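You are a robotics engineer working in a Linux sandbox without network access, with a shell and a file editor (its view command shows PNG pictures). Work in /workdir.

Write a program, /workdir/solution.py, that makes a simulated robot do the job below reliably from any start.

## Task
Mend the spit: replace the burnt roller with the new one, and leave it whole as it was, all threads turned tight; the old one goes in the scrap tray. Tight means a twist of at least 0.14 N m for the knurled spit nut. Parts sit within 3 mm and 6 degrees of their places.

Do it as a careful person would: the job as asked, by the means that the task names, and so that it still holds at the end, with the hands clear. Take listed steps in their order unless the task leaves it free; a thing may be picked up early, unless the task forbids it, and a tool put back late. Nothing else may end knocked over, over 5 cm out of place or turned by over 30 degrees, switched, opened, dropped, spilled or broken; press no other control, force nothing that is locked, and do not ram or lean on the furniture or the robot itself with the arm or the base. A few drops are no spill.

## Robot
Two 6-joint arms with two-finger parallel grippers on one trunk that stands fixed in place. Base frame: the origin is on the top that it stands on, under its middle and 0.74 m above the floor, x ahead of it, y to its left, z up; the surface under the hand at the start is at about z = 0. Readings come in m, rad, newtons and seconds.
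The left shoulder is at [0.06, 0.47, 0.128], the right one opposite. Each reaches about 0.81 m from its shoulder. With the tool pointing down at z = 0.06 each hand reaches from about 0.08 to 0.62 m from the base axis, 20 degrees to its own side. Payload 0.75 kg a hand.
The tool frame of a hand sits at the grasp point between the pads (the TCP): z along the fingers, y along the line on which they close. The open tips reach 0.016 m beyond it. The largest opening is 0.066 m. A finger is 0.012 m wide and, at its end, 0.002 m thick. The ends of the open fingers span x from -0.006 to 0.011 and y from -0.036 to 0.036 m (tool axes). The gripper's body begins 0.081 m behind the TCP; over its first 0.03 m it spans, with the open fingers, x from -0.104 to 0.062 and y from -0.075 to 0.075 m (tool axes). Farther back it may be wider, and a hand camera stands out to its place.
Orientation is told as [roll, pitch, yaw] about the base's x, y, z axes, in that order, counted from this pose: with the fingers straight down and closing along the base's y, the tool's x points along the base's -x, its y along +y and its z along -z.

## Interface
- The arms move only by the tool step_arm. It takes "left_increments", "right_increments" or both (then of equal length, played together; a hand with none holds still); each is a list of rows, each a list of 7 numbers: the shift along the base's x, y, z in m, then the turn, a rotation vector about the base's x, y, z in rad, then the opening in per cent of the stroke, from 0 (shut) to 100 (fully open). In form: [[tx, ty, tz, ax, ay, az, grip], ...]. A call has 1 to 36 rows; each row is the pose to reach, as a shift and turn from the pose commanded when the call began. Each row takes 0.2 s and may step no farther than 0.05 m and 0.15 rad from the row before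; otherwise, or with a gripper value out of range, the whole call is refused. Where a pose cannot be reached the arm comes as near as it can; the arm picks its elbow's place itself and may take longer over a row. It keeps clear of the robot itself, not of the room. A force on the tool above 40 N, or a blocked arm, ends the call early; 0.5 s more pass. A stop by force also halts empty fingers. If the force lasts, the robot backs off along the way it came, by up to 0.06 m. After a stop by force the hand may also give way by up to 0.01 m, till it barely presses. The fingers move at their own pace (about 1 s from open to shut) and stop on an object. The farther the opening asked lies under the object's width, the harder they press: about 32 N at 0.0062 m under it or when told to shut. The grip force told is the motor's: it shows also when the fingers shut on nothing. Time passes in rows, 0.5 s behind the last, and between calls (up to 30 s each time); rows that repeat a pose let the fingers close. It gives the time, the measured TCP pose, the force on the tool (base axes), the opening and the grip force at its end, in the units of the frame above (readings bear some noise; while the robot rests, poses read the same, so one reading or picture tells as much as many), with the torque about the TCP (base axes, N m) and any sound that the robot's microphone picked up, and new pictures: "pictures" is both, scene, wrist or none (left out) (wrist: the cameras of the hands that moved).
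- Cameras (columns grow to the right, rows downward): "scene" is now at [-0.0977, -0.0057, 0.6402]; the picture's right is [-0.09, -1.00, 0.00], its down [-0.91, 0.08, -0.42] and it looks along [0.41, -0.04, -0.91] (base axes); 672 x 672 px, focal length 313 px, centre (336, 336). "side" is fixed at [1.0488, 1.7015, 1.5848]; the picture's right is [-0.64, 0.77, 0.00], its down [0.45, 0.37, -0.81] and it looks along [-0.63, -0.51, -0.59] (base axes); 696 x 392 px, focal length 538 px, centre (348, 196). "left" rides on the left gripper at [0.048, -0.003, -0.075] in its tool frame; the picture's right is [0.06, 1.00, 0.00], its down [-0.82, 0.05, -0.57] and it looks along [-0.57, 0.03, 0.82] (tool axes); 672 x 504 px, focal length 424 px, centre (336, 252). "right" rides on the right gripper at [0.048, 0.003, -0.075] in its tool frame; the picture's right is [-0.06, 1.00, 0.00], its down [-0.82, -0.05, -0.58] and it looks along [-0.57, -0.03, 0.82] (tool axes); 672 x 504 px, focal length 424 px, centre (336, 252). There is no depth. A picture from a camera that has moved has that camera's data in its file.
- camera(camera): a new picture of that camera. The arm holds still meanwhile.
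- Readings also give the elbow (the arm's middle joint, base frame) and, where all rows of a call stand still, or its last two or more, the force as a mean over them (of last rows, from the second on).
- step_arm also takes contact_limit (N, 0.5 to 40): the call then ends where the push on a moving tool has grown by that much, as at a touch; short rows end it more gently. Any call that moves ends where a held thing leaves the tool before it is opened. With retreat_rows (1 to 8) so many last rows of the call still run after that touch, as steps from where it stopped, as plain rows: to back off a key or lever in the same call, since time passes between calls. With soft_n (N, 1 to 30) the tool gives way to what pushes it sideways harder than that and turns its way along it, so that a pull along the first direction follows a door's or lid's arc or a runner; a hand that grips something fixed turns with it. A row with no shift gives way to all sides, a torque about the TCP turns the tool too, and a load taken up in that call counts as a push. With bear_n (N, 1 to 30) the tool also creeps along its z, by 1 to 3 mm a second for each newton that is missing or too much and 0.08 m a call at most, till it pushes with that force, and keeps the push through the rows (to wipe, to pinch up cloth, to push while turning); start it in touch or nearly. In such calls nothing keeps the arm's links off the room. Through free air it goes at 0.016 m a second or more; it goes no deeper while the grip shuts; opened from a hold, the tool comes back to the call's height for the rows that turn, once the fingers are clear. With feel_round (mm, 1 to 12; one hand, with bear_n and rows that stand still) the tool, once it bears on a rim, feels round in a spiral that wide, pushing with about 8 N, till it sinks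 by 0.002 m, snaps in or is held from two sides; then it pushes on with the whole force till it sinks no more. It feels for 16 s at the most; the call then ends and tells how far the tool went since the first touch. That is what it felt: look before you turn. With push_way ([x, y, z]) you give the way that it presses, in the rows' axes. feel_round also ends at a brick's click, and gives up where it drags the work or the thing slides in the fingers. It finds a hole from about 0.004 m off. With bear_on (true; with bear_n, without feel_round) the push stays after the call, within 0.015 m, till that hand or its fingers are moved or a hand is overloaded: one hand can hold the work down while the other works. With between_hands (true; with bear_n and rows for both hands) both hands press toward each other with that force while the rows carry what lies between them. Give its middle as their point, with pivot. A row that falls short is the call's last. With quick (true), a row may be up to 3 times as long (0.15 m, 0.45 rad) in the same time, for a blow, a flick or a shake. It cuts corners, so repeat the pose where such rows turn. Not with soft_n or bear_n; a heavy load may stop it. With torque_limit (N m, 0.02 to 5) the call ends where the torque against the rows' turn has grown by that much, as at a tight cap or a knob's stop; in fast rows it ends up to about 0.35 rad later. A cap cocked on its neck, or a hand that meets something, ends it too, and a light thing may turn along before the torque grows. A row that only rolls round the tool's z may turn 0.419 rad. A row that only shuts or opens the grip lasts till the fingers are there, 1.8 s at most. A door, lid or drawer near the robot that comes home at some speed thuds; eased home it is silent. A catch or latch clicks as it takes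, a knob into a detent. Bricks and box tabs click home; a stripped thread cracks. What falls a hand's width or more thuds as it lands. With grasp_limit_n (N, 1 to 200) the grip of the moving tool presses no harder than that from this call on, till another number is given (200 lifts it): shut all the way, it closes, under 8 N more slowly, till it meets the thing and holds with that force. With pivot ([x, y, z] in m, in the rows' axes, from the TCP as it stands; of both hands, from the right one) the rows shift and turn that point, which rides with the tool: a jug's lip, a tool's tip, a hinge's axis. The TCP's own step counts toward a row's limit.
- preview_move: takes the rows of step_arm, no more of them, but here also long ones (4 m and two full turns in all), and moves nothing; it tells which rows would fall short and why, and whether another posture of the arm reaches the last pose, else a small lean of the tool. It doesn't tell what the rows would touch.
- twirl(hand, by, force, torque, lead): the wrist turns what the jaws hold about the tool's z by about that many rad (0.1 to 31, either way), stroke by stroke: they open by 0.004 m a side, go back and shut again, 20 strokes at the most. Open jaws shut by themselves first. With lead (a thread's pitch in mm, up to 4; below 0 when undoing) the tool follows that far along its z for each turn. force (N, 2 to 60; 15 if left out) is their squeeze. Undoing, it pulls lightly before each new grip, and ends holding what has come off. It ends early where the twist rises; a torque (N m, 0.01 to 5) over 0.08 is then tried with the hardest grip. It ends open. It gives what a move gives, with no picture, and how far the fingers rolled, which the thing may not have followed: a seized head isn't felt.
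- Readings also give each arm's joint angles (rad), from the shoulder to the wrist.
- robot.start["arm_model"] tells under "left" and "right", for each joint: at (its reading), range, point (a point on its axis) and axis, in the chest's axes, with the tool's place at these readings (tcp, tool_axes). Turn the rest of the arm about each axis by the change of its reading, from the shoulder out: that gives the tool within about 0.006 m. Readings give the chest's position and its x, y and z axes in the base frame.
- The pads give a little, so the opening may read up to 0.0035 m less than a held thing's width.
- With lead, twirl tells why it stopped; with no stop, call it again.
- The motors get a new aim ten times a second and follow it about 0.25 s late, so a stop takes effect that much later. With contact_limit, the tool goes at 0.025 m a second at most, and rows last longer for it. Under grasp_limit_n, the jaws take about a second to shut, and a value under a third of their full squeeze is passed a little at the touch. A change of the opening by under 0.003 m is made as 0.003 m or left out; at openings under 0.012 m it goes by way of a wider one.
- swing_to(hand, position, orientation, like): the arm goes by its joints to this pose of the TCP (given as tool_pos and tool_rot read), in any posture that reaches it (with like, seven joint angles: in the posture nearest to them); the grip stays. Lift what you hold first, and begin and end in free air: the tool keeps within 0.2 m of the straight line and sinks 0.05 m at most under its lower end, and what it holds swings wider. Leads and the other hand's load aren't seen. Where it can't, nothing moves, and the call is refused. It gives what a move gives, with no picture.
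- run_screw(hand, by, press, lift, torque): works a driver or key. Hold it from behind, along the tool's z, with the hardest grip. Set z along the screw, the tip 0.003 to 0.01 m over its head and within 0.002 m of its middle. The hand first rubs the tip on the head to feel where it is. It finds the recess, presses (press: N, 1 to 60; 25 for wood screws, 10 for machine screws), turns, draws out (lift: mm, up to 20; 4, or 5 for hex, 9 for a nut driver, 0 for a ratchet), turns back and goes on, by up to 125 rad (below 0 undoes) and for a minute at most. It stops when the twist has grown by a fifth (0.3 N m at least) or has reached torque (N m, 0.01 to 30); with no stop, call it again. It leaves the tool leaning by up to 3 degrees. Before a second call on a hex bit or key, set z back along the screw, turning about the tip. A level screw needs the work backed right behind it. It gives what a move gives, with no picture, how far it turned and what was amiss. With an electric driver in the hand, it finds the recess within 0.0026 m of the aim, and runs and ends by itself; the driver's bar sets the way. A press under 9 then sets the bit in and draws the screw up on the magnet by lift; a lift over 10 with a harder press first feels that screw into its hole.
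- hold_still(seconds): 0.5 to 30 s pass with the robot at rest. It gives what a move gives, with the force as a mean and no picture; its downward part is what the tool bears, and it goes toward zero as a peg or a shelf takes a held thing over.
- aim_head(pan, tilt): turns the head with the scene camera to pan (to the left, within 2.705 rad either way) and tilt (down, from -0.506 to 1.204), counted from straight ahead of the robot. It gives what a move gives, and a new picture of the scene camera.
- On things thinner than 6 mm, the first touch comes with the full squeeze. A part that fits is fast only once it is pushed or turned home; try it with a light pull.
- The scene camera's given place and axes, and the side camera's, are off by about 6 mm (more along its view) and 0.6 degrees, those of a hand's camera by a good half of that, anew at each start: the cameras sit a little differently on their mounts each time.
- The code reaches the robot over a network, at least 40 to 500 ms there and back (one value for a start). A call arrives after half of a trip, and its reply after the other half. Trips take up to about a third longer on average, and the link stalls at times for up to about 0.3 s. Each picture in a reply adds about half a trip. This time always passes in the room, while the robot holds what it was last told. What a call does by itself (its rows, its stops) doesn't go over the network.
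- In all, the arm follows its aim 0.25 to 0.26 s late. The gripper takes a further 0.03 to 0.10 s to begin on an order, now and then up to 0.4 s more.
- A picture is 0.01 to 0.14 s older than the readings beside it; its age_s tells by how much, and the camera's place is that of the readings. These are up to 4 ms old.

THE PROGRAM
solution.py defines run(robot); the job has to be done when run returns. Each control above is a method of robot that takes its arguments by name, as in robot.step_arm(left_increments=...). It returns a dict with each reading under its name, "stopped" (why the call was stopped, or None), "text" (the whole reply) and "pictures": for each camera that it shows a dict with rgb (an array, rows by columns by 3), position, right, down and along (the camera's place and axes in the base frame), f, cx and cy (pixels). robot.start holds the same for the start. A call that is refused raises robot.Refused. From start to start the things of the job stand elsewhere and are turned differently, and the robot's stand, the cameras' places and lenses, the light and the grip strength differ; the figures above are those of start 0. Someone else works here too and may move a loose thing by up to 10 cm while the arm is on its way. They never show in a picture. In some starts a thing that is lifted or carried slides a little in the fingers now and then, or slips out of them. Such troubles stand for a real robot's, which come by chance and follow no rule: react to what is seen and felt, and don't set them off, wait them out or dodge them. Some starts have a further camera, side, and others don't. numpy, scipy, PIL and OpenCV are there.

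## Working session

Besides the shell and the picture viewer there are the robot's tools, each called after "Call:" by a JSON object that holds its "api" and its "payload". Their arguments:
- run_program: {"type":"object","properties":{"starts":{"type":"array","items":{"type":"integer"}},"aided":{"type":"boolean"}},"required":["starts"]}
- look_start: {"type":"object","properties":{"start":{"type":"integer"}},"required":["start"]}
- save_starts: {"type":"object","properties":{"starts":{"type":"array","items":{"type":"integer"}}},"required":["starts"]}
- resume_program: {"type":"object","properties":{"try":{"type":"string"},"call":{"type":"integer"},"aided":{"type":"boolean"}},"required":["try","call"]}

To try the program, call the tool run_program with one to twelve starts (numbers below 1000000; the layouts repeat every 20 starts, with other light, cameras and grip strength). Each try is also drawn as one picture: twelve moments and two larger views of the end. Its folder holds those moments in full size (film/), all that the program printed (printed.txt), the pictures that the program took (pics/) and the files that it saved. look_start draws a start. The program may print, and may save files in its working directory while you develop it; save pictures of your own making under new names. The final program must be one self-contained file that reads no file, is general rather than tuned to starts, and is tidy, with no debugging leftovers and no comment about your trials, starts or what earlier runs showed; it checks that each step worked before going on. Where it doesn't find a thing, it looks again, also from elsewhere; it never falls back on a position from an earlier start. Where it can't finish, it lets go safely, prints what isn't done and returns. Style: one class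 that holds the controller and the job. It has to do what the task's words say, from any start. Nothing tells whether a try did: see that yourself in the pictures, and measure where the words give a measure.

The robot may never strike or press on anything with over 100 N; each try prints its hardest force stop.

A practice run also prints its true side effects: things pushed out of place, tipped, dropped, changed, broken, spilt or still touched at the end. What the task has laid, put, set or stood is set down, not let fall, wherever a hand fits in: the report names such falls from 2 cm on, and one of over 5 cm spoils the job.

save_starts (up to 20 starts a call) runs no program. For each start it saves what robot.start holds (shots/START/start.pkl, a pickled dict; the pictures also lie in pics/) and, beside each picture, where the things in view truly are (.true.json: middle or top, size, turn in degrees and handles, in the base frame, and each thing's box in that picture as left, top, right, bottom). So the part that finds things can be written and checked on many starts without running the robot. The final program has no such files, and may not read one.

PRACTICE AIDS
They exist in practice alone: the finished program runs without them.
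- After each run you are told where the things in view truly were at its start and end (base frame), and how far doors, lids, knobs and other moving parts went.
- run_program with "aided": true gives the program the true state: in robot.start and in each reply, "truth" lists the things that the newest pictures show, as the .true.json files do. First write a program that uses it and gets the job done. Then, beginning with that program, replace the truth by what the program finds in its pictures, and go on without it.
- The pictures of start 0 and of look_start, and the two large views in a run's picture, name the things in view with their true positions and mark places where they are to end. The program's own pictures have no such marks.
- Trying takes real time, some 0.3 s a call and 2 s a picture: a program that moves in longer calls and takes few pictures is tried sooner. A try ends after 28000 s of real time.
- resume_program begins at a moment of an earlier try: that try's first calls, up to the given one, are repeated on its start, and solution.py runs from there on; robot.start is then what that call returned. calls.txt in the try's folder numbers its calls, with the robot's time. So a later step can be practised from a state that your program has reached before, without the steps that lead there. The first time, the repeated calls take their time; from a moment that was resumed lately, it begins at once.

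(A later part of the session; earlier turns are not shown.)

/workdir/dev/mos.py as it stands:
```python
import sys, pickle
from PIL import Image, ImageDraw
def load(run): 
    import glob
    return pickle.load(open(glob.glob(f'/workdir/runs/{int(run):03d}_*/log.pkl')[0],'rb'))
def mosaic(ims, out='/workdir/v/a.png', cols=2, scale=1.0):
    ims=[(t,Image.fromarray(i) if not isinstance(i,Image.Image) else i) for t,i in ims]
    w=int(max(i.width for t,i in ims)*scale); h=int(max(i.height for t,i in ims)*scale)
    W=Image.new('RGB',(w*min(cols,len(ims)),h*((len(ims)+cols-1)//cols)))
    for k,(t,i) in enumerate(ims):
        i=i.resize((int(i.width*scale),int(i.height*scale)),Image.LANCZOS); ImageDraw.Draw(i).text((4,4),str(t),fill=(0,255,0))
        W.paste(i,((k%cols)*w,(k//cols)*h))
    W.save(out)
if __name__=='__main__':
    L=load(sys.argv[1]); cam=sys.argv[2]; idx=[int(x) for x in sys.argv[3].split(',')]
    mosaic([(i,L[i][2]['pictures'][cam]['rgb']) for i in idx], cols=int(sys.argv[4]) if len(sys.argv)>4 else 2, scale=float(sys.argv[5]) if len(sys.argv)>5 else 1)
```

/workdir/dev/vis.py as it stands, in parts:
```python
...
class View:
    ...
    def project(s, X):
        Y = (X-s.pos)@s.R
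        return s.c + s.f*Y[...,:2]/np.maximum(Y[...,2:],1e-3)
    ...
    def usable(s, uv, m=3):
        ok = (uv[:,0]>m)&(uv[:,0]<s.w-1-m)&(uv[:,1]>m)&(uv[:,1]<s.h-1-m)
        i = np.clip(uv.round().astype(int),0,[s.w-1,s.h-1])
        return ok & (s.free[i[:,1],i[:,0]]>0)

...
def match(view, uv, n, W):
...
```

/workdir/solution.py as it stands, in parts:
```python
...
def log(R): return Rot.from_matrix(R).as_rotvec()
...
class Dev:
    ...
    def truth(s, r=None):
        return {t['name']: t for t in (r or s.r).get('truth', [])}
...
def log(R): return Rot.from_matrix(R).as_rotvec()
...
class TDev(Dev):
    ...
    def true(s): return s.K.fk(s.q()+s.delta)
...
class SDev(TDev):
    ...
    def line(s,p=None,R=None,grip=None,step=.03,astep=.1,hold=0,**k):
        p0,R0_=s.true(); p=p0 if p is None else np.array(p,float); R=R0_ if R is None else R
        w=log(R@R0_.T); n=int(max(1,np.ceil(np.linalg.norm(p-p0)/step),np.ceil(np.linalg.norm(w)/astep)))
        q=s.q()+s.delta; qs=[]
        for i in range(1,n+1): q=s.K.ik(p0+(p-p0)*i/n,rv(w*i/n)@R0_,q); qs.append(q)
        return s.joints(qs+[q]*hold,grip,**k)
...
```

```bash
cd /workdir; grep -v settle runs/006_start7/printed.txt | cut -c1-200 | tail -52; head -20 runs/007_start7/printed.txt | cut -c1-200; python - <<'E'
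import sys; sys.path.insert(0,'dev')
from mos import *
for run in (6,7,8,9,10,11,13,14,15,16):
    L=load(run)
    for i,(n,k,r) in enumerate(L):
        if 'heard' in r['text'] or 'left the tool' in r['text']: print(run,i,n,r.get('heard'),r['stopped'],r['left_tool_pos'],r['left_gripper_width'])
E
```

```text
[1] t=2.7 look p=[251.9 200.8 303.6] z=[-0.3 -0.4] F=[0.4, 0.9, 3.8] T=[0.15, 0.14, 0.01] w=0.066 gf=0.0 None
[2] t=3.5 grip 100 p=[252.1 199.6 302.7] z=[-0.4 -0.5] F=[1.8, -2.4, 5.2] T=[0.23, 0.08, 0.05] w=0.066 gf=0.3 None
[3] t=4.7 grip 70 p=[252.2 199.5 302.2] z=[-0.3 -0.6] F=[1.1, -2.2, 5.1] T=[0.2, 0.08, 0.01] w=0.046 gf=0.1 None
[4] t=5.7 grip 45 p=[252.1 199.5 302. ] z=[-0.4 -0.5] F=[-1.1, -0.8, 1.6] T=[0.09, 0.03, 0.06] w=0.03 gf=0.0 None
[5] t=6.7 grip 25 p=[252.1 199.5 301.8] z=[-0.4 -0.5] F=[-1.0, 0.6, 2.0] T=[0.15, 0.02, 0.04] w=0.0169 gf=0.1 None
[6] t=7.7 grip 0 p=[252.1 199.5 301.7] z=[-0.4 -0.5] F=[0.0, -0.2, 2.1] T=[0.11, 0.03, 0.03] w=0.0 gf=25.8 None
[7] t=8.9 grip 60 p=[252.2 199.5 301.5] z=[-0.4 -0.5] F=[-0.9, 0.1, 1.4] T=[0.08, 0.02, 0.07] w=0.04 gf=0.0 None
[26] t=23.9 at cap p=[253.7  87.  232.5] z=[-0.1 -0.1] F=[-0.2, -1.5, 3.4] T=[-0.07, 0.02, 0.01] w=0.04 gf=0.1 None
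[27] t=26.6 gripped p=[254.   88.2 230.6] z=[-0.2  0.4] F=[0.3, -0.5, 5.3] T=[0.05, 0.05, 0.03] w=0.0168 gf=18.8 None
         spit end cap [0.254, 0.09, 0.225] yaw 5.0 tilt 0 [0.213, 0.236]
         spit spindle [0.253, 0.089, 0.121] yaw 5.0 tilt 0 [0.016, 0.226]
         spit stand [0.253, 0.089, 0.03] yaw 5.0 tilt 0 [0.0, 0.06]
[28] t=27.6 pull p=[253.5  89.4 230.8] z=[-0.4  0.8] F=[-5.2, 9.5, -8.2] T=[-0.23, -0.16, 0.0] w=0.0168 gf=18.6 None
         spit end cap [0.254, 0.091, 0.225] yaw 5.0 tilt 0 [0.213, 0.236]
         spit spindle [0.253, 0.09, 0.121] yaw 5.0 tilt 1 [0.016, 0.227]
         spit stand [0.253, 0.089, 0.03] yaw 5.0 tilt 0 [0.0, 0.06]
[29] t=28.6 pull p=[253.1  90.  232.4] z=[-0.6  1.2] F=[-5.6, 10.9, -10.5] T=[-0.21, -0.1, 0.06] w=0.0166 gf=18.3 None
         spit end cap [0.253, 0.091, 0.227] yaw 4.0 tilt 1 [0.215, 0.238]
         spit spindle [0.253, 0.09, 0.123] yaw 4.0 tilt 1 [0.017, 0.228]
         spit stand [0.253, 0.089, 0.03] yaw 5.0 tilt 0 [0.0, 0.06]
[30] t=29.6 pull p=[253.2  89.5 236.4] z=[-0.5  1.1] F=[-5.5, 11.7, -10.1] T=[-0.14, -0.12, 0.04] w=0.0166 gf=19.3 None
         spit end cap [0.254, 0.091, 0.231] yaw 4.0 tilt 1 [0.219, 0.242]
         spit spindle [0.253, 0.09, 0.127] yaw 4.0 tilt 1 [0.021, 0.232]
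         spit stand [0.253, 0.089, 0.03] yaw 5.0 tilt 0 [0.0, 0.06]
[31] t=30.7 pull p=[253.3  89.8 240. ] z=[-0.5  1.2] F=[-5.4, 11.5, -9.9] T=[-0.14, -0.07, 0.0] w=0.0166 gf=18.6 None
         spit end cap [0.253, 0.091, 0.234] yaw 4.0 tilt 1 [0.223, 0.246]
         spit spindle [0.253, 0.09, 0.131] yaw 4.0 tilt 1 [0.025, 0.236]
         spit stand [0.253, 0.089, 0.03] yaw 5.0 tilt 0 [0.0, 0.06]
[32] t=31.7 pull p=[253.8  88.8 243.8] z=[-0.5  1.3] F=[-6.4, 12.6, -11.1] T=[-0.12, -0.04, 0.04] w=0.0166 gf=18.8 None
         spit end cap [0.254, 0.091, 0.238] yaw 4.0 tilt 1 [0.226, 0.25]
         spit spindle [0.253, 0.09, 0.134] yaw 4.0 tilt 1 [0.029, 0.24]
         spit stand [0.253, 0.089, 0.03] yaw 5.0 tilt 0 [0.0, 0.06]
[33] t=32.7 pull p=[253.7  89.6 248.4] z=[-0.5  1.3] F=[-6.4, 11.2, -10.7] T=[-0.14, -0.1, 0.01] w=0.0166 gf=18.6 None
         spit end cap [0.254, 0.091, 0.243] yaw 4.0 tilt 1 [0.231, 0.254]
         spit spindle [0.253, 0.09, 0.139] yaw 4.0 tilt 1 [0.033, 0.244]
         spit stand [0.253, 0.089, 0.03] yaw 5.0 tilt 0 [0.0, 0.06]
[34] t=33.8 pull p=[253.7  89.6 251.9] z=[-0.5  1.3] F=[-5.9, 11.7, -11.7] T=[-0.2, -0.09, 0.0] w=0.0166 gf=19.0 None
         spit end cap [0.254, 0.091, 0.246] yaw 4.0 tilt 1 [0.235, 0.258]
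         spit spindle [0.253, 0.09, 0.143] yaw 4.0 tilt 1 [0.037, 0.248]
         spit stand [0.253, 0.089, 0.03] yaw 5.0 tilt 0 [0.0, 0.06]
[35] t=34.8 pull p=[254.   88.8 256.5] z=[-0.5  1.4] F=[-5.2, 12.8, -11.3] T=[-0.14, -0.03, -0.01] w=0.0166 gf=19.0 None
         spit end cap [0.254, 0.09, 0.251] yaw 4.0 tilt 1 [0.239, 0.262]
         spit spindle [0.254, 0.089, 0.147] yaw 4.0 tilt 1 [0.042, 0.252]
         spit stand [0.253, 0.089, 0.03] yaw 5.0 tilt 0 [0.0, 0.06]
[36] t=35.8 up p=[254.3  88.7 276.6] z=[-0.4  1.2] F=[-6.5, 12.6, -12.3] T=[-0.18, -0.06, 0.02] w=0.0166 gf=18.7 None
         spit end cap [0.254, 0.09, 0.271] yaw 4.0 tilt 1 [0.259, 0.282]
         spit spindle [0.254, 0.089, 0.167] yaw 4.0 tilt 1 [0.062, 0.272]
         spit stand [0.253, 0.089, 0.03] yaw 5.0 tilt 0 [0.0, 0.06]
[37] t=36.8 back p=[235.2 126.7 276.7] z=[-0.2  0.8] F=[5.0, -9.3, 5.9] T=[0.12, 0.11, 0.0] w=0.0166 gf=18.9 None heard: pop
[2] t=40.6 over park p=[361.2 100.9  65.3] z=[ 0.1 -0.3] F=[1.5, -2.0, 2.9] T=[0.13, 0.12, 0.05] w=0.0166 gf=18.5 None
[3] t=43.9 touch p=[358.7 103.2  17.7] z=[-0.4  0.3] F=[-6.4, 7.2, -0.8] T=[-0.14, -0.16, -0.02] w=0.0166 gf=18.6 stopped in row 14 (left hand): the force on the tool changed by as much as was asked; 
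         spit end cap [0.359, 0.105, 0.012] yaw 1.0 tilt 3 [0.0, 0.024]
[5] t=46.9 let go p=[357.7 105.6  53.7] z=[-1.6  1.9] F=[-0.4, 2.0, -5.7] T=[-0.15, -0.16, -0.04] w=0.0325 gf=0.0 None
         spit end cap [0.359, 0.105, 0.012] yaw 1.0 tilt 0 [0.0, 0.023]
         spit spindle [0.252, 0.089, 0.121] yaw 5.0 tilt 0 [0.016, 0.226]
J [ 4 -4 -4  4  4  4] [  0.2   5.2 -18.3   7.   11.2   1.2]
J [ 8 -8 -8  8  8  8] [  4.9   4.7 -17.9   7.    9.5   4.1]
J [ 12 -12 -12  12  12  12] [  7.1   4.3 -21.3  16.2  13.3   7.5]
J [ 16 -16 -16  16  16  16] [ 13.5   4.6 -31.4  15.9  23.6  14.3]
J [ 20 -20 -20  20  20  20] [ 18.9   4.4 -31.5  15.8  22.3  21.7]
J [ 24 -24 -24  24  24  24] [ 19.8   4.5 -35.   24.1  26.8  24.7]
J [ 28 -28 -28  28  28  28] [ 26.7   5.  -41.7  25.   32.1  26.6]
J [ 32 -32 -32  32  32  32] [ 28.1   4.4 -43.2  33.3  34.   29.3]
J [ 28 -28 -28  28  28  28] [ 28.    4.1 -46.6  34.2  32.7  28.5]
J [ 24 -24 -24  24  24  24] [ 27.2   3.6 -42.8  28.   24.4  26.3]
J [ 20 -20 -20  20  20  20] [ 19.7   3.7 -36.6  26.1  20.   22.5]
J [ 16 -16 -16  16  16  16] [ 17.7   3.8 -35.9  20.9  19.2  21.1]
J [ 12 -12 -12  12  12  12] [ 15.3   4.  -29.3  15.9  14.3  16.6]
J [ 8 -8 -8  8  8  8] [  9.4   3.2 -19.5  16.2   4.9  11.3]
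6 37 step_arm pop None [0.2404, 0.1286, 0.2751] 0.0166
7 0 start pop None [0.2406, 0.129, 0.275] 0.0166
8 9 step_arm None stopped in row 3 (left hand): the held thing left the tool; the commanded pose is now the measured one [0.2464, 0.0891, 0.2209] 0.0073
11 26 step_arm None stopped in row 5 (left hand): the held thing left the tool; the commanded pose is now the measured one [0.2432, 0.0802, 0.2229] 0.0
13 71 step_arm None stopped in row 9 (left hand): the held thing left the tool; the commanded pose is now the measured one [0.2586, 0.0901, 0.2303] 0.0092
13 87 step_arm None stopped in row 8 (left hand): the held thing left the tool; the commanded pose is now the measured one [0.2583, 0.0886, 0.2321] 0.0
13 101 step_arm None stopped in row 9 (left hand): the held thing left the tool; the commanded pose is now the measured one [0.2562, 0.0882, 0.2329] 0.0
16 81 step_arm snap None [0.2627, 0.0917, 0.2327] 0.0168
```

```bash
mkdir -p /workdir/src && cd /workdir/src && cat > a_geo.py <<'E'
"""Mend the cone spit: swap its burnt roller for the new one and put it together again."""
from types import SimpleNamespace as Record

import cv2
import numpy as np
from scipy import ndimage
from scipy.optimize import least_squares
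from scipy.spatial.transform import Rotation

UP = np.array([0.0, 0.0, 1.0])
TOOL_DOWN = np.diag([-1.0, 1.0, -1.0])
STROKE = 0.066
PAD = np.array([0.0035, 0.0, 0.0])  # middle of the pads in tool axes
FRICTION = np.array([3.0, 16.0, 10.5, 3.6, 5.4, 2.7]) * 1e-3  # rad by which each joint trails its aim
WAIST_IN, WAIST_OUT = np.radians(76.0), np.radians(60.0)


# ---------------------------------------------------------------- geometry

def turn(vector):
    return cv2.Rodrigues(np.asarray(vector, float))[0]


def turn_of(matrix):
    return Rotation.from_matrix(matrix).as_rotvec()


def about_y(angle):
    c, s = np.cos(angle), np.sin(angle)
    return np.array([[c, 0, s], [0, 1, 0], [-s, 0, c]])


def about_z(angle):
    c, s = np.cos(angle), np.sin(angle)
    return np.array([[c, -s, 0], [s, c, 0], [0, 0, 1]])


def wrap(angle, period=2 * np.pi):
    return (angle + period / 2) % period - period / 2


def norm(vector):
    return np.linalg.norm(vector, axis=-1)


def unit(vector):
    return vector / np.maximum(norm(vector)[..., None], 1e-12)


def bearing(vector):
    return np.arctan2(vector[1], vector[0])


def flat(point):
    return np.array([point[0], point[1], 0.0])


def attitude(yaw, lean=0.0):
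    """Tool axes with the fingers down, leaning towards yaw and closing level, across it."""
    return about_z(yaw) @ about_y(-lean) @ TOOL_DOWN


def forward(arm, q):
    """Tool place and axes at the joint angles q."""
    waist = about_z(q[0])
    fore = waist @ about_y(q[1] + q[2])
    axes = fore @ about_z(q[3]) @ about_y(q[4]) @ about_z(q[5])
    upper = waist @ about_y(q[1] + arm.kink)
    return arm.shoulder + arm.upper * upper[:, 2] + arm.fore * fore[:, 2] + arm.hand * axes[:, 2], axes


def inverse(arm, place, axes, near=np.zeros(6)):
    """Joint angles for a tool pose, with the wrist's posture nearest to near."""
    wrist = place - arm.hand * axes[:, 2] - arm.shoulder
    span = min(norm(wrist), arm.upper + arm.fore - 1e-9)
    slope = np.arctan2(np.hypot(wrist[0], wrist[1]), wrist[2])
    upper = slope - np.arccos(np.clip((span**2 + arm.upper**2 - arm.fore**2) / (2 * span * arm.upper), -1, 1))
    fore = slope + np.arccos(np.clip((span**2 + arm.fore**2 - arm.upper**2) / (2 * span * arm.fore), -1, 1))
    waist = bearing(wrist)
    rest = (about_z(waist) @ about_y(fore)).T @ axes
    twist = near[3] + wrap(bearing(rest[:, 2]) - near[3], np.pi)
    rest = about_z(-twist) @ rest
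    roll = near[5] + wrap(np.arctan2(rest[1, 0], rest[1, 1]) - near[5])
    return np.array([waist, upper - arm.kink, fore - upper + arm.kink, twist, np.arctan2(rest[0, 2], rest[2, 2]), roll])


def sag(arm, q):
    """Steady part of the difference between the joints' aim and their angles."""
    fore = arm.fore * np.sin(q[1] + q[2])
    wrist = fore + arm.upper * np.sin(q[1] + arm.kink)
    return arm.bias + [0, 0.020 - 0.069 * wrist, 0.032 * fore - 0.020, 0, 0.004, 0]


def within_reach(arm, q):
    reading = q - arm.offset
    return (-WAIST_IN < arm.side * reading[0] < WAIST_OUT and -1.0 < reading[1] < 1.15 and 0.68 < reading[2] < 2.7
            and abs(reading[3]) < 1.3 and 0.25 < abs(reading[4]) and -1.7 < reading[4] < 2.14 and abs(reading[5]) < 2.95)


def make_arm(start, name):
    model, chest = start["arm_model"][name], np.array(start["chest position"])
    point, at = np.array(model["point"]), model["at"]
    upper = point[3] - point[1]
    along = upper @ np.cross(model["axis"][1], UP)
    arm = Record(name=name, side=1 if name == "left" else -1, shoulder=point[1] + chest, upper=norm(upper),
                 fore=norm(point[5] - point[3]), hand=norm(model["tcp"] - point[5]),
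                 kink=np.arctan2(along, upper[2]) - at[1], bias=np.zeros(6), offset=np.zeros(6), mount=np.zeros(6),
                 grip=100.0, held=None)
    place, axes = tool_reading(start, name)
    eye, eye_axes = camera_reading(start["pictures"][name])
    arm.eye, arm.eye_axes, arm.aim = (eye - place) @ axes, axes.T @ eye_axes, (place, axes)
    return arm


def tool_reading(reply, name):
    return np.array(reply[name + "_tool_pos"]), Rotation.from_euler("xyz", reply[name + "_tool_rot"]).as_matrix() @ TOOL_DOWN


def camera_reading(picture):
    axes = np.array([picture["right"], picture["down"], picture["along"]]).T
    return np.array(picture["position"], float), Rotation.from_matrix(axes).as_matrix()


E
cat > c_arm.py <<'E'
class SpitMender:
    """Controller for the two arms, and the job that they do."""

    def __init__(self, robot):
        self.robot = robot
        self.arms = [make_arm(robot.start, name) for name in ("left", "right")]
        self.heard = ""
        self.take_readings(robot.start)

    # ------------------------------------------------------------ moving the arms

    def take_readings(self, reply):
        for arm in self.arms:
            angles = np.delete(reply[arm.name + "_joint angles"], 2) * [-arm.side, 1, 1, -arm.side, 1, -arm.side]
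            exact = inverse(arm, *tool_reading(reply, arm.name), angles)
            arm.q = exact if np.abs(exact - angles).max() < 0.01 else angles
            arm.width = reply[arm.name + "_gripper_width"]
            arm.torque = np.array(reply[arm.name + "_ft_torque"])
        self.heard += "".join(line for line in reply["text"].splitlines() if line.startswith("heard"))

    def joints(self, arm):
        return arm.q + arm.offset

    def pose(self, arm):
        return forward(arm, self.joints(arm))

    def send(self, arm, aims, grips=None, **options):
        """Play rows that aim at the given tool poses, in the frame of the readings."""
        place, axes = arm.aim
        grips = grips or [arm.grip] * len(aims)
        rows, last = [], np.zeros(3)
        for (aim, aim_axes), grip in zip(aims, grips):
            swing = turn_of(aim_axes @ axes.T)
            last = min((swing + 2 * np.pi * laps * unit(swing) for laps in (-1, 0, 1)), key=lambda s: norm(s - last))
            rows.append([*(aim - place).tolist(), *last.tolist(), float(grip)])
        reply = self.robot.step_arm(**{arm.name + "_increments": rows}, **options)
        self.take_readings(reply)
        arm.grip = grips[-1]
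        cut_short = reply["stopped"] or "commanded pose" in reply["text"]
        arm.aim = tool_reading(reply, arm.name) if cut_short else aims[-1]
        return reply

    def follow(self, arm, path, free=True, look=False):
        """Take the true joint angles along a path, aiming ahead by what friction and weight hold back."""
        q, way, aims = arm.q, np.zeros(6), []
        for angles in path:
            goal = angles - arm.offset
            moved = np.abs(goal - q) > 6e-4
            way, q = np.where(moved, np.sign(goal - q), way), np.where(moved, goal, q)
            aims.append(forward(arm, goal + sag(arm, goal) + FRICTION * way))
        aims += aims[-1:] * look
        before = arm.q
        for first in range(0, len(aims), 36):
            pictures = "wrist" if look and first + 36 >= len(aims) else "none"
            reply = self.send(arm, aims[first:first + 36], quick=True, pictures=pictures)
            if reply["stopped"]:
                return reply
        if free:
            sure = way * (arm.q - before) > 0.004
            arm.bias = np.clip(arm.bias + 0.35 * sure * np.clip(goal - arm.q, -0.01, 0.01), -0.03, 0.03)
        return reply

    def straight(self, arm, q, place, axes, step):
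        """Joint path on which the tool goes in a line from the angles q to a pose."""
        here, here_axes = forward(arm, q)
        swing = turn_of(axes @ here_axes.T)
        count = int(max(norm(place - here) / step, norm(swing) / 0.1)) + 1
        path = [q]
        for share in np.arange(1, count + 1) / count:
            path.append(inverse(arm, here + share * (place - here), turn(share * swing) @ here_axes, path[-1]))
        return path[1:]

    def sweep(self, arm, q, goal):
        """Joint path from q to goal on which the tool's height changes evenly."""
        (here, _), (there, _) = forward(arm, q), forward(arm, goal)
        change = np.abs(goal - q)
        count = int(max(norm(there - here) / 0.035, change[:5].max() / 0.11, (change[5] + change[0]) / 0.33)) + 1
        path = []
        for share in np.arange(1, count + 1) / count:
            angles = q + share * (goal - q)
            place, axes = forward(arm, angles)
            low = here[2] + share * (there[2] - here[2]) - place[2]
            path.append(inverse(arm, place + low * UP, axes, angles) if low > 0.002 and abs(angles[4]) > 0.4 else angles)
        return path

E
cat > ../dev/rec.py <<'E'


# ================= dev =================
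import pickle, traceback, time
np.set_printoptions(precision=4, suppress=True, linewidth=200)
class Recorder:
    def __init__(s, robot):
        s.robot=robot; s.start=robot.start; s.Refused=robot.Refused; s.log=[]; s.keep('start',{},robot.start); s.last=robot.start; s.truth={}; s.note(robot.start)
    def note(s,r):
        for t in r.get('truth') or []: s.truth[t['name']]=t
    def keep(s,name,k,r):
        r=dict(r); r['pictures']={c:{**p,'rgb':cv2.imencode('.png',p['rgb'])[1]} for c,p in (r.get('pictures') or {}).items() if c in('left','right')}
        s.log.append((name,k,r))
    def __getattr__(s,name):
        def call(**k):
            r=getattr(s.robot,name)(**k); s.keep(name,k,r); s.note(r)
            if 'time_s' in r: s.last=r
            if r.get('stopped') or 'reach' in r['text'] or 'heard' in r['text']:
                print('   !!',len(s.log)-1,[l[:170] for l in r['text'].split('\n') if not l.startswith(('time_s','left_','right_','chest','head ','left joints','right joints'))])
            return r
        return call
    def save(s): pickle.dump(s.log,open('log.pkl','wb'))
E
cat > ../dev/s1.py <<'E'
def view_plan(arm, c):
    az=bearing(c-arm.shoulder); pool=[]
    for a in np.radians([0,-40,40,-80,80,-120,120]):
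        for t in np.radians([35,22,50]):
            for z in (.32,.39):
                axes=attitude(az+a,t-np.radians(28)); sight=attitude(az+a,t)[:,2]
                eye_z=z+(axes@arm.eye)[2]
                place=c+.12*UP+sight*(eye_z-.12)/sight[2]-axes@arm.eye
                q=inverse(arm,place,axes)
                if within_reach(arm,q) and q[4]>.5 and q[1]>-.6 and norm(inverse(arm,place+.015*UP,axes)[2:3])>.75: pool.append(q)
    pool=np.array(pool); W=np.array([1.5,1,1,1,1,.35]); pick=[pool[0]]
    while len(pick)<4: pick.append(pool[np.argmax(np.min([norm((pool-p)*W) for p in pick],0))])
    return sorted(pick,key=lambda q:-arm.side*q[5])
def run(robot):
    R=Recorder(robot); m=SpitMender(R); c=flat(R.truth['spit stand']['centre']) if 'spit stand' in R.truth else None
    try:
        homes={}
        for arm in m.arms:
            homes[arm.name]=home=inverse(arm,np.array([.3,.47*arm.side,.35]),attitude(0))
        for arm in sorted(m.arms,key=lambda a:abs(m.pose(a)[0][1])):
            if abs(m.pose(arm)[0][1])<.33: m.follow(arm,m.sweep(arm,arm.q,inverse(arm,np.array([.3,.35*arm.side,.36]),attitude(-arm.side*.6))))
        for arm in m.arms:
            for y,lean in ((.36,-20),(.28,0),(.2,22)):
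                q=inverse(arm,np.array([.31,y*arm.side,.40]),attitude(-arm.side*np.pi/2,np.radians(lean)))
                r=m.follow(arm,m.sweep(arm,arm.q,q),look=True); print(r['time_s'],arm.name,q.round(2),within_reach(arm,q),((arm.q-q)*1e3).round(1),((m.pose(arm)[0]-forward(arm,q)[0])*1e3).round(1))
            c=flat(R.truth['spit stand']['centre'])
            for q in view_plan(arm,c):
                r=m.follow(arm,m.sweep(arm,arm.q,q),look=True); print(r['time_s'],arm.name,q.round(2),((arm.q-q)*1e3).round(1),((m.pose(arm)[0]-forward(arm,q)[0])*1e3).round(1))
            if arm.side>0: m.follow(arm,m.sweep(arm,arm.q,homes[arm.name]))
            print(arm.bias*1e3)
    finally: R.save()
E
cd /workdir; cat src/a_geo.py src/c_arm.py dev/rec.py dev/s1.py > solution.py; cat > dev/t10.py <<'E'
import sys; sys.path.insert(0,'/workdir')
from solution import *
import json,glob
for i in range(20):
    st=pickle.load(open(f'/workdir/shots/{i}/start.pkl','rb'))
    class Rb: start=st
    m=SpitMender(Rb)
    T={t['name']:t for f in glob.glob(f'/workdir/shots/{i}/pics/*.true.json') for t in json.load(open(f))['things']}
    c=flat(T['spit stand']['centre'])
    for arm in m.arms:
        ang=np.delete(st[arm.name+'_joint angles'],2)*[-arm.side,1,1,-arm.side,1,-arm.side]
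        if i<2: print(arm.upper,arm.fore,arm.hand,arm.kink,arm.eye,(arm.q-ang)*1e3)
        P=view_plan(arm,c); print(i,arm.name,[forward(arm,q)[0].round(2).tolist() for q in P],[round(q[5],1) for q in P])
        if i==0:
            for y,lean in ((.36,-20),(.28,0),(.2,22)):
                q=inverse(arm,np.array([.31,y*arm.side,.40]),attitude(-arm.side*np.pi/2,np.radians(lean))); print(q,within_reach(arm,q))
E
python dev/t10.py
```

```text
0.30586707897385756 0.2999742655628979 0.19970650965854866 0.19604908850346314 [ 0.0474 -0.0017 -0.0749] [-0.881  -1.1867 -0.3735  0.0775 -0.8381 -2.2089]
0 left [[0.26, 0.1, 0.32], [0.26, 0.1, 0.32], [0.26, 0.1, 0.32], [0.26, 0.1, 0.32]] [np.float64(1.1), np.float64(1.1), np.float64(1.1), np.float64(1.1)]
[-0.6198 -0.0237  1.0377  0.3821  2.2986  1.1825] False
[-0.6501  0.0342  0.9174  0.      2.19    0.9207] False
[-0.6631  0.0086  1.0079 -0.3138  1.867   0.7762] True
0.30589130422422933 0.300031231707634 0.1998067316183316 0.19577303302648222 [ 0.0474  0.0025 -0.0744] [-0.341   0.2281  0.1411  0.2383  0.5974 -0.2941]
0 right [[0.21, -0.07, 0.32], [0.25, -0.3, 0.32], [0.2, -0.21, 0.32], [0.18, -0.16, 0.32]] [np.float64(-2.2), np.float64(-1.5), np.float64(-1.0), np.float64(-0.8)]
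[ 0.6194 -0.0238  1.0378 -0.3822  2.2986 -1.183 ] False
[ 0.6496  0.0339  0.9177  0.      2.19   -0.9212] False
[ 0.6626  0.0082  1.0083  0.3139  1.8672 -0.7767] True
0.3058556031855555 0.30004667970167576 0.19980845827942317 0.19608613893181098 [ 0.0474 -0.0033 -0.0748] [-0.7804  0.4639 -0.4539  0.7986 -0.2154 -1.7121]
1 left [[0.29, 0.33, 0.39], [0.21, 0.08, 0.32], [0.25, 0.25, 0.32], [0.21, 0.17, 0.32]] [np.float64(1.6), np.float64(1.6), np.float64(1.4), np.float64(1.0)]
0.30590889166547613 0.29997378218771054 0.19970433145027178 0.19594853248836164 [ 0.0485  0.003  -0.0745] [-1.6539  0.1528 -0.3864  0.1039 -2.1711  1.024 ]
1 right [[0.3, -0.21, 0.39], [0.26, -0.13, 0.32], [0.26, -0.13, 0.32], [0.26, -0.13, 0.32]] [np.float64(-1.3), np.float64(-1.2), np.float64(-1.2), np.float64(-1.2)]
2 left [[0.33, 0.24, 0.39], [0.29, 0.16, 0.32], [0.13, 0.18, 0.32], [0.16, 0.09, 0.32]] [np.float64(1.3), np.float64(1.2), np.float64(0.0), np.float64(0.0)]
2 right [[0.31, -0.32, 0.39], [0.26, -0.21, 0.39], [0.15, -0.17, 0.32], [0.17, -0.11, 0.32]] [np.float64(-1.5), np.float64(-1.1), np.float64(-0.0), np.float64(-0.0)]
3 left [[0.33, 0.31, 0.39], [0.3, 0.23, 0.32], [0.14, 0.24, 0.32], [0.17, 0.15, 0.32]] [np.float64(1.4), np.float64(1.3), np.float64(0.0), np.float64(0.0)]
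3 right [[0.33, -0.27, 0.39], [0.26, -0.1, 0.32], [0.15, -0.2, 0.32], [0.17, -0.11, 0.32]] [np.float64(-1.3), np.float64(-0.9), np.float64(-0.0), np.float64(-0.0)]
4 left [[0.33, 0.28, 0.39], [0.29, 0.21, 0.32], [0.14, 0.22, 0.32], [0.17, 0.12, 0.32]] [np.float64(1.4), np.float64(1.3), np.float64(0.0), np.float64(0.0)]
4 right [[0.33, -0.29, 0.39], [0.29, -0.21, 0.32], [0.14, -0.22, 0.32], [0.17, -0.13, 0.32]] [np.float64(-1.4), np.float64(-1.3), np.float64(-0.0), np.float64(-0.0)]
5 left [[0.33, 0.27, 0.39], [0.29, 0.2, 0.32], [0.14, 0.21, 0.32], [0.16, 0.12, 0.32]] [np.float64(1.4), np.float64(1.3), np.float64(0.0), np.float64(0.0)]
5 right [[0.32, -0.29, 0.39], [0.29, -0.21, 0.32], [0.13, -0.23, 0.32], [0.16, -0.13, 0.32]] [np.float64(-1.4), np.float64(-1.3), np.float64(-0.0), np.float64(-0.0)]
6 left [[0.2, 0.08, 0.32], [0.25, 0.31, 0.32], [0.2, 0.23, 0.32], [0.17, 0.17, 0.32]] [np.float64(2.2), np.float64(1.6), np.float64(1.1), np.float64(0.8)]
6 right [[0.26, -0.08, 0.32], [0.26, -0.08, 0.32], [0.26, -0.08, 0.32], [0.26, -0.08, 0.32]] [np.float64(-1.1), np.float64(-1.1), np.float64(-1.1), np.float64(-1.1)]
7 left [[0.33, 0.39, 0.39], [0.3, 0.26, 0.39], [0.2, 0.21, 0.32], [0.19, 0.12, 0.32]] [np.float64(1.6), np.float64(1.1), np.float64(0.0), np.float64(-0.8)]
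7 right [[0.34, -0.12, 0.32], [0.15, -0.21, 0.39], [0.18, -0.13, 0.32], [0.18, -0.13, 0.32]] [np.float64(-1.1), np.float64(-0.0), np.float64(-0.0), np.float64(-0.0)]
8 left [[0.37, 0.16, 0.32], [0.18, 0.22, 0.39], [0.21, 0.14, 0.32], [0.21, 0.14, 0.32]] [np.float64(1.1), np.float64(0.0), np.float64(0.0), np.float64(0.0)]
8 right [[0.36, -0.37, 0.39], [0.34, -0.29, 0.32], [0.19, -0.26, 0.32], [0.24, -0.18, 0.32]] [np.float64(-1.4), np.float64(-1.3), np.float64(-0.0), np.float64(-0.0)]
9 left [[0.32, 0.26, 0.39], [0.25, 0.1, 0.32], [0.13, 0.2, 0.32], [0.16, 0.11, 0.32]] [np.float64(1.4), np.float64(0.9), np.float64(0.0), np.float64(0.0)]
9 right [[0.32, -0.3, 0.39], [0.13, -0.24, 0.32], [0.15, -0.14, 0.32], [0.17, -0.09, 0.32]] [np.float64(-1.4), np.float64(-0.0), np.float64(-0.0), np.float64(-0.0)]
10 left [[0.25, 0.1, 0.32], [0.25, 0.1, 0.32], [0.25, 0.1, 0.32], [0.25, 0.1, 0.32]] [np.float64(1.2), np.float64(1.2), np.float64(1.2), np.float64(1.2)]
10 right [[0.18, -0.06, 0.32], [0.24, -0.28, 0.32], [0.19, -0.2, 0.32], [0.16, -0.15, 0.32]] [np.float64(-2.2), np.float64(-1.5), np.float64(-1.0), np.float64(-0.8)]
11 left [[0.33, 0.27, 0.39], [0.25, 0.1, 0.32], [0.14, 0.21, 0.32], [0.16, 0.11, 0.32]] [np.float64(1.4), np.float64(0.9), np.float64(0.0), np.float64(0.0)]
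11 right [[0.32, -0.29, 0.39], [0.29, -0.22, 0.32], [0.13, -0.23, 0.32], [0.16, -0.14, 0.32]] [np.float64(-1.4), np.float64(-1.3), np.float64(-0.0), np.float64(-0.0)]
12 left [[0.31, 0.2, 0.39], [0.27, 0.13, 0.32], [0.27, 0.13, 0.32], [0.27, 0.13, 0.32]] [np.float64(1.3), np.float64(1.2), np.float64(1.2), np.float64(1.2)]
12 right [[0.3, -0.34, 0.39], [0.23, -0.09, 0.32], [0.24, -0.22, 0.39], [0.13, -0.19, 0.32]] [np.float64(-1.6), np.float64(-1.6), np.float64(-1.1), np.float64(-0.0)]
13 left [[0.32, 0.34, 0.39], [0.27, 0.22, 0.39], [0.17, 0.17, 0.32], [0.15, 0.09, 0.32]] [np.float64(1.5), np.float64(1.1), np.float64(0.0), np.float64(-0.8)]
13 right [[0.34, -0.23, 0.39], [0.3, -0.16, 0.32], [0.15, -0.17, 0.32], [0.18, -0.08, 0.32]] [np.float64(-1.3), np.float64(-1.2), np.float64(-0.0), np.float64(-0.0)]
14 left [[0.27, 0.09, 0.32], [0.27, 0.09, 0.32], [0.27, 0.09, 0.32], [0.27, 0.09, 0.32]] [np.float64(1.1), np.float64(1.1), np.float64(1.1), np.float64(1.1)]
14 right [[0.21, -0.08, 0.32], [0.25, -0.3, 0.32], [0.21, -0.21, 0.32], [0.18, -0.16, 0.32]] [np.float64(-2.2), np.float64(-1.5), np.float64(-1.0), np.float64(-0.8)]
15 left [[0.21, 0.09, 0.32], [0.25, 0.31, 0.32], [0.23, 0.27, 0.39], [0.1, 0.29, 0.39]] [np.float64(2.2), np.float64(1.6), np.float64(1.2), np.float64(0.0)]
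15 right [[0.26, -0.08, 0.32], [0.26, -0.08, 0.32], [0.26, -0.08, 0.32], [0.26, -0.08, 0.32]] [np.float64(-1.1), np.float64(-1.1), np.float64(-1.1), np.float64(-1.1)]
16 left [[0.24, 0.11, 0.32], [0.37, 0.23, 0.32], [0.26, 0.34, 0.32], [0.13, 0.26, 0.32]] [np.float64(2.2), np.float64(2.0), np.float64(1.6), np.float64(0.0)]
16 right [[0.28, -0.07, 0.32], [0.28, -0.07, 0.32], [0.28, -0.07, 0.32], [0.28, -0.07, 0.32]] [np.float64(-1.1), np.float64(-1.1), np.float64(-1.1), np.float64(-1.1)]
17 left [[0.27, 0.12, 0.32], [0.27, 0.12, 0.32], [0.27, 0.12, 0.32], [0.27, 0.12, 0.32]] [np.float64(1.2), np.float64(1.2), np.float64(1.2), np.float64(1.2)]
17 right [[0.28, -0.13, 0.32], [0.3, -0.35, 0.39], [0.26, -0.28, 0.32], [0.13, -0.2, 0.32]] [np.float64(-1.7), np.float64(-1.6), np.float64(-1.4), np.float64(-0.0)]
18 left [[0.25, 0.06, 0.32], [0.25, 0.06, 0.32], [0.25, 0.06, 0.32], [0.25, 0.06, 0.32]] [np.float64(1.1), np.float64(1.1), np.float64(1.1), np.float64(1.1)]
18 right [[0.2, -0.1, 0.32], [0.34, -0.2, 0.32], [0.24, -0.32, 0.32], [0.19, -0.24, 0.32]] [np.float64(-2.2), np.float64(-2.0), np.float64(-1.6), np.float64(-1.1)]
19 left [[0.32, 0.31, 0.39], [0.13, 0.24, 0.32], [0.16, 0.15, 0.32], [0.18, 0.09, 0.32]] [np.float64(1.4), np.float64(0.0), np.float64(0.0), np.float64(0.0)]
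19 right [[0.33, -0.26, 0.39], [0.25, -0.09, 0.32], [0.14, -0.2, 0.32], [0.16, -0.1, 0.32]] [np.float64(-1.3), np.float64(-0.9), np.float64(-0.0), np.float64(-0.0)]
```

```bash
cd /workdir; cat > dev/t11.py <<'E'
import sys; sys.path.insert(0,'/workdir'); sys.path.insert(0,'/workdir/dev')
from solution import *
from mos import load
for run in (5,6):
    L=load(run)
    for i,(n,k,r) in enumerate(L[:12]):
        for h in ('left','right'):
            if h in (r.get('pictures') or {}) and h+'_tool_pos' in r:
                p,R=tool_reading(r,h); e,E=camera_reading(r['pictures'][h]); print(run,i,h,((e-p)@R*1e3).round(2),(turn_of(R.T@E)*1e3).round(1))
for i in range(8):
    r=pickle.load(open(f'/workdir/shots/{i}/start.pkl','rb')); h='left'
    p,R=tool_reading(r,h); e,E=camera_reading(r['pictures'][h]); print(i,((e-p)@R*1e3).round(2),(turn_of(R.T@E)*1e3).round(1),r['pictures'][h]['f'],r['pictures'][h]['cx'])
E
python dev/t11.py
```

```text
5 0 left [ 47.77  -1.52 -74.58] [-492.  -460.4 1458.7]
5 0 right [ 47.52   2.24 -74.47] [-470.8 -497.3 1573.6]
5 1 left [ 48.68  -2.21 -74.92] [-489.8 -459.3 1460.5]
5 2 left [ 48.92  -2.05 -74.74] [-489.1 -458.7 1460.2]
5 3 left [ 48.8   -2.01 -74.95] [-489.4 -459.1 1459.4]
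5 4 left [ 48.89  -1.96 -74.64] [-489.4 -458.8 1459.7]
5 5 left [ 48.01  -1.65 -74.71] [-491.7 -459.5 1459.6]
5 6 left [ 47.04  -2.17 -75.04] [-493.  -461.  1459.4]
5 7 left [ 46.66  -3.41 -74.69] [-492.9 -462.5 1458.7]
5 8 left [ 49.17  -2.1  -74.85] [-490.5 -459.7 1459.3]
5 9 left [ 49.54  -3.01 -75.06] [-488.9 -460.5 1460.3]
5 10 left [ 48.82  -3.57 -74.53] [-489.1 -461.4 1458.6]
5 11 left [ 47.94  -3.84 -74.82] [-488.7 -463.7 1459.6]
6 0 left [ 47.77  -1.52 -74.58] [-492.  -460.4 1458.7]
6 0 right [ 47.52   2.24 -74.47] [-470.8 -497.3 1573.6]
6 2 left [ 49.13  -2.17 -74.56] [-490.3 -460.5 1458.8]
6 3 left [ 48.89  -2.21 -74.66] [-489.1 -459.2 1459.2]
6 4 left [ 49.04  -1.78 -74.44] [-490.3 -460.9 1458.7]
6 5 left [ 49.04  -1.77 -74.54] [-489.9 -460.6 1458.7]
6 6 left [ 49.04  -1.77 -74.54] [-489.5 -460.4 1458.7]
6 7 left [ 49.04  -1.77 -74.54] [-489.1 -460.1 1458.7]
0 [ 47.43  -1.66 -74.87] [-487.  -462.3 1460.8] 423.5 336.0
1 [ 47.37  -3.28 -74.79] [-486.9 -460.7 1459.6] 423.5 336.0
2 [ 47.08  -1.91 -74.77] [-489.9 -461.7 1459.2] 423.5 336.0
3 [ 47.02  -2.23 -74.8 ] [-491.1 -461.4 1458.7] 423.5 336.0
4 [ 47.43  -1.38 -74.88] [-489.7 -461.1 1460.2] 423.5 336.0
5 [ 47.52  -3.28 -74.59] [-489.2 -462.7 1458.2] 423.5 336.0
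6 [ 46.92  -2.89 -74.77] [-491.2 -460.3 1458. ] 423.5 336.0
7 [ 47.77  -1.52 -74.58] [-492.  -460.4 1458.7] 423.5 336.0
```

```bash
cd /workdir; cat > dev/t12.py <<'E'
import sys; sys.path.insert(0,'/workdir'); sys.path.insert(0,'/workdir/dev')
from solution import *
from mos import load
L=load(5); F=pickle.load(open('dev/f5.pkl','rb')); arm=make_arm(L[0][2],'left'); arm.eye=np.array([.048,-.003,-.075])
Q={}; obs=[]
for i,(o,Qs) in F.items():
    r=L[i][2]; e,E=camera_reading(r['pictures']['left']); ang=np.delete(r['left_joint angles'],2)*[-1,1,1,-1,1,-1]
    ax=E@arm.eye_axes.T
    Q.setdefault('joint',[]).append(ang); Q.setdefault('tool',[]).append(inverse(arm,*tool_reading(r,'left'),ang)); Q.setdefault('cam',[]).append(inverse(arm,e-ax@arm.eye,ax,ang))
    obs.append(((o+Qs@[0,0,.2]-e)@E,E.T@Qs))
Q={k:np.array(v) for k,v in Q.items()}
print(((Q['tool']-Q['joint'])*1e3).round(1)[:14]); print(((Q['cam']-Q['joint'])*1e3).round(1)[:14]); print(np.sign(np.diff(Q['joint'],axis=0))[:13])
for k,qs in Q.items():
    def res(x):
        out=[]
        for q,(c,C) in zip(qs,obs):
            p,R=forward(arm,q+x[:6]); e=p+R@(arm.eye+x[6:9]); E=R@turn(x[9:12])@arm.eye_axes
            out.append(np.r_[(e+E@c-[x[12],x[13],.2])*1e3,turn_of(E@C@about_z(x[14]).T)*200])
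        return np.r_[np.ravel(out),x[:6]*5,x[6:9]*100,x[9:12]*50]
    s=least_squares(res,np.r_[np.zeros(12),.253,.089,.087],loss='soft_l1')
    print(k,np.degrees(s.x[:6]).round(2),(s.x[6:9]*1e3).round(1),np.degrees(s.x[9:12]).round(2),s.x[12:],res(s.x)[:-12].reshape(-1,6).std(0).round(2))
E
python dev/t12.py
```

```text
[[ 1.8 -1.7  2.3 -0.5 -1.  -0.3]
 [-0.1 -0.6  0.3 -0.3 -2.1 -1.4]
 [-0.8 -2.   1.9 -0.2 -1.4 -0.9]
 [-0.5 -1.2  0.9 -0.2 -1.1 -0.6]
 [ 0.8  0.8 -0.2  0.1 -0.1 -0.8]
 [ 0.6 -0.7  2.9  0.2 -1.6 -1.5]
 [-0.1 -1.2  1.6  1.7 -0.5 -1.5]
 [ 0.4  0.3 -0.3 -0.2  0.5 -1.2]
 [ 1.5 -0.1 -0.2 -0.9  0.6 -2.4]
 [ 1.3  0.5 -0.9 -0.4 -0.1 -0.5]
 [-0.6 -1.1  0.4 -1.1  0.7 -2.5]
 [ 0.2  0.3  2.  -0.  -2.7 -1.4]
 [ 0.3  0.4 -0.5  0.6 -2.1 -1.2]
 [ 0.3 -1.5  2.6 -0.  -3.5  0.8]]
[[ 4.3 -3.3  4.7 -0.9  0.5  3.6]
 [ 2.6 -2.9  4.5 -0.9 -1.   2.2]
 [ 1.8 -4.   5.3 -1.1 -0.2  2. ]
 [ 2.  -3.9  6.3 -0.8 -1.1  2.5]
 [ 3.  -2.8  6.2 -0.2 -1.8  1.9]
 [ 2.6 -3.6  6.8  1.2 -2.1  1.4]
 [ 2.1 -4.2  6.6  3.4 -1.4  1.5]
 [ 2.6 -3.9  6.7 -0.7 -0.7  1.3]
 [ 3.8 -3.5  4.8 -0.5  1.6  1.8]
 [ 2.8 -1.2  3.3  0.8 -0.1  1.8]
 [ 0.1 -2.7  3.4  2.1  1.5  1.1]
 [ 2.  -2.5  6.1 -0.5 -2.2  1.2]
 [ 2.5 -1.9  4.   0.3 -2.2  1.2]
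 [ 3.4 -2.9  4.9 -0.7 -1.5  3.7]]
[[ 0.  1. -1.  0. -1.  1.]
 [ 0.  1. -1.  0. -1.  0.]
 [ 0.  1. -1.  0. -1.  0.]
 [-1.  1. -1.  1.  0. -1.]
 [-1.  1. -1.  1.  0. -1.]
 [-1.  1. -1.  1.  1. -1.]
 [ 1.  0.  1. -1. -1.  1.]
 [ 1.  0.  0. -1.  1.  1.]
 [ 0.  0. -1.  0.  1.  1.]
 [-1.  1. -1.  1.  1.  1.]
 [ 1. -1.  1. -1. -1. -1.]
 [ 1.  0.  1.  0.  0.  1.]
 [-1.  0.  0.  0. -1. -1.]]
joint [-1.22 -0.01 -0.23 -4.43  0.1  -0.62] [ 4.3  1.2 -1. ] [ 0.42  0.19 -0.02] [0.236  0.0762 0.0389] [ 0.29  0.27  0.38  0.5   0.18 12.35]
tool [-1.59  0.02 -0.26 -4.45  0.11 -0.57] [ 4.4  1.1 -1.2] [ 0.41  0.23 -0.02] [0.2335 0.0751 0.0328] [ 0.17  0.11  0.22  0.51  0.21 12.38]
cam [-1.32  0.02 -0.25 -4.48  0.   -0.63] [ 4.4  1.1 -1.5] [ 0.35  0.2  -0.02] [0.2359 0.0768 0.0379] [ 0.17  0.16  0.2   0.47  0.17 12.35]
```

```bash
cd /workdir; cat > dev/t13.py <<'E'
import sys; sys.path.insert(0,'/workdir'); sys.path.insert(0,'/workdir/dev')
from solution import *
from mos import *
from vis import View, match
L=load(6); arm=make_arm(L[0][2],'left'); eye=np.array([.048,-.003,-.075])+[.0044,.0011,-.0012]; E=turn(np.radians([.41,.23,-.02]))@arm.eye_axes
V=[]
for i in (2,3,4,5,7):
    v=View(L[i][2]['pictures']['left']); v.pos=eye; v.R=E; V.append((v,L[i][2]['left_gripper_width']))
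def lines(x,w):
    out=[]
    for s in (-1,1):
        P=lambda a,b,c: np.array([a,s*(w/2+b),c])
        out+=[(P(x[0],0,x[1]),P(x[2],0,x[3])),(P(x[2],0,x[3]),P(x[4],0,-.035)),(P(x[0],x[5],x[1]),P(x[6],x[7],-.02))]
    return out
x=np.array([.0097,.016,-.0005,.016,-.008,.002,.016,.02]); t=np.linspace(.15,.9,12)[:,None]
x0=x.copy()
for W in (20,14,10,6,4,3,2):
    obs=[]
    for v,w in V:
        for A,B in lines(x,w):
            uv=v.project(A+t*(B-A)); d=uv[-1]-uv[0]; n=np.tile(unit(np.array([d[1],-d[0]])),(12,1)); off,st=match(v,uv,n,W); obs.append((uv+off[:,None]*n,n,st/(st+5)*v.usable(uv)))
    def res(x):
        o=iter(obs); r=[]
        for v,w in V:
            for A,B in lines(x,w):
                g,n,s=next(o); r.append(((v.project(A+t*(B-A))-g)*n).sum(1)*s)
        return np.r_[np.concatenate(r),(x-x0)*100]
    x=least_squares(res,x,loss='cauchy',f_scale=W/4,x_scale=1e-3).x; print((x*1e3).round(2),np.median(np.abs(res(x))))
ims=[]
for v,w in V[:4]:
    im=v.rgb.copy()
    for A,B in lines(x,w):
        for p in v.project(A+t*(B-A)): cv2.circle(im,tuple((p*8).astype(int).tolist()),8,(0,255,0),-1,cv2.LINE_AA,3)
    ims.append((w,im))
mosaic(ims)
E
python dev/t13.py
```

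```text
[ 7.12 16.21 -1.86 16.47 -6.35  4.85 15.16 18.57] 0.7053516720168439
[ 7.26 16.34 -1.75 16.43 -6.47  4.16 15.15 18.65] 0.6782050504058169
[ 7.66 16.26 -1.69 16.43 -6.64  3.16 15.03 18.99] 0.6104786407459206
[ 7.63 16.24 -1.55 16.44 -7.    3.21 14.82 19.43] 0.4889994826369964
[ 7.46 16.24 -1.32 16.45 -7.54  3.58 14.51 20.07] 0.29305303545785666
[ 7.34 16.24 -1.27 16.46 -7.84  3.79 14.4  20.26] 0.24881861358515062
[ 7.23 16.24 -1.36 16.48 -7.78  3.94 14.28 20.46] 0.17385243775059386
```

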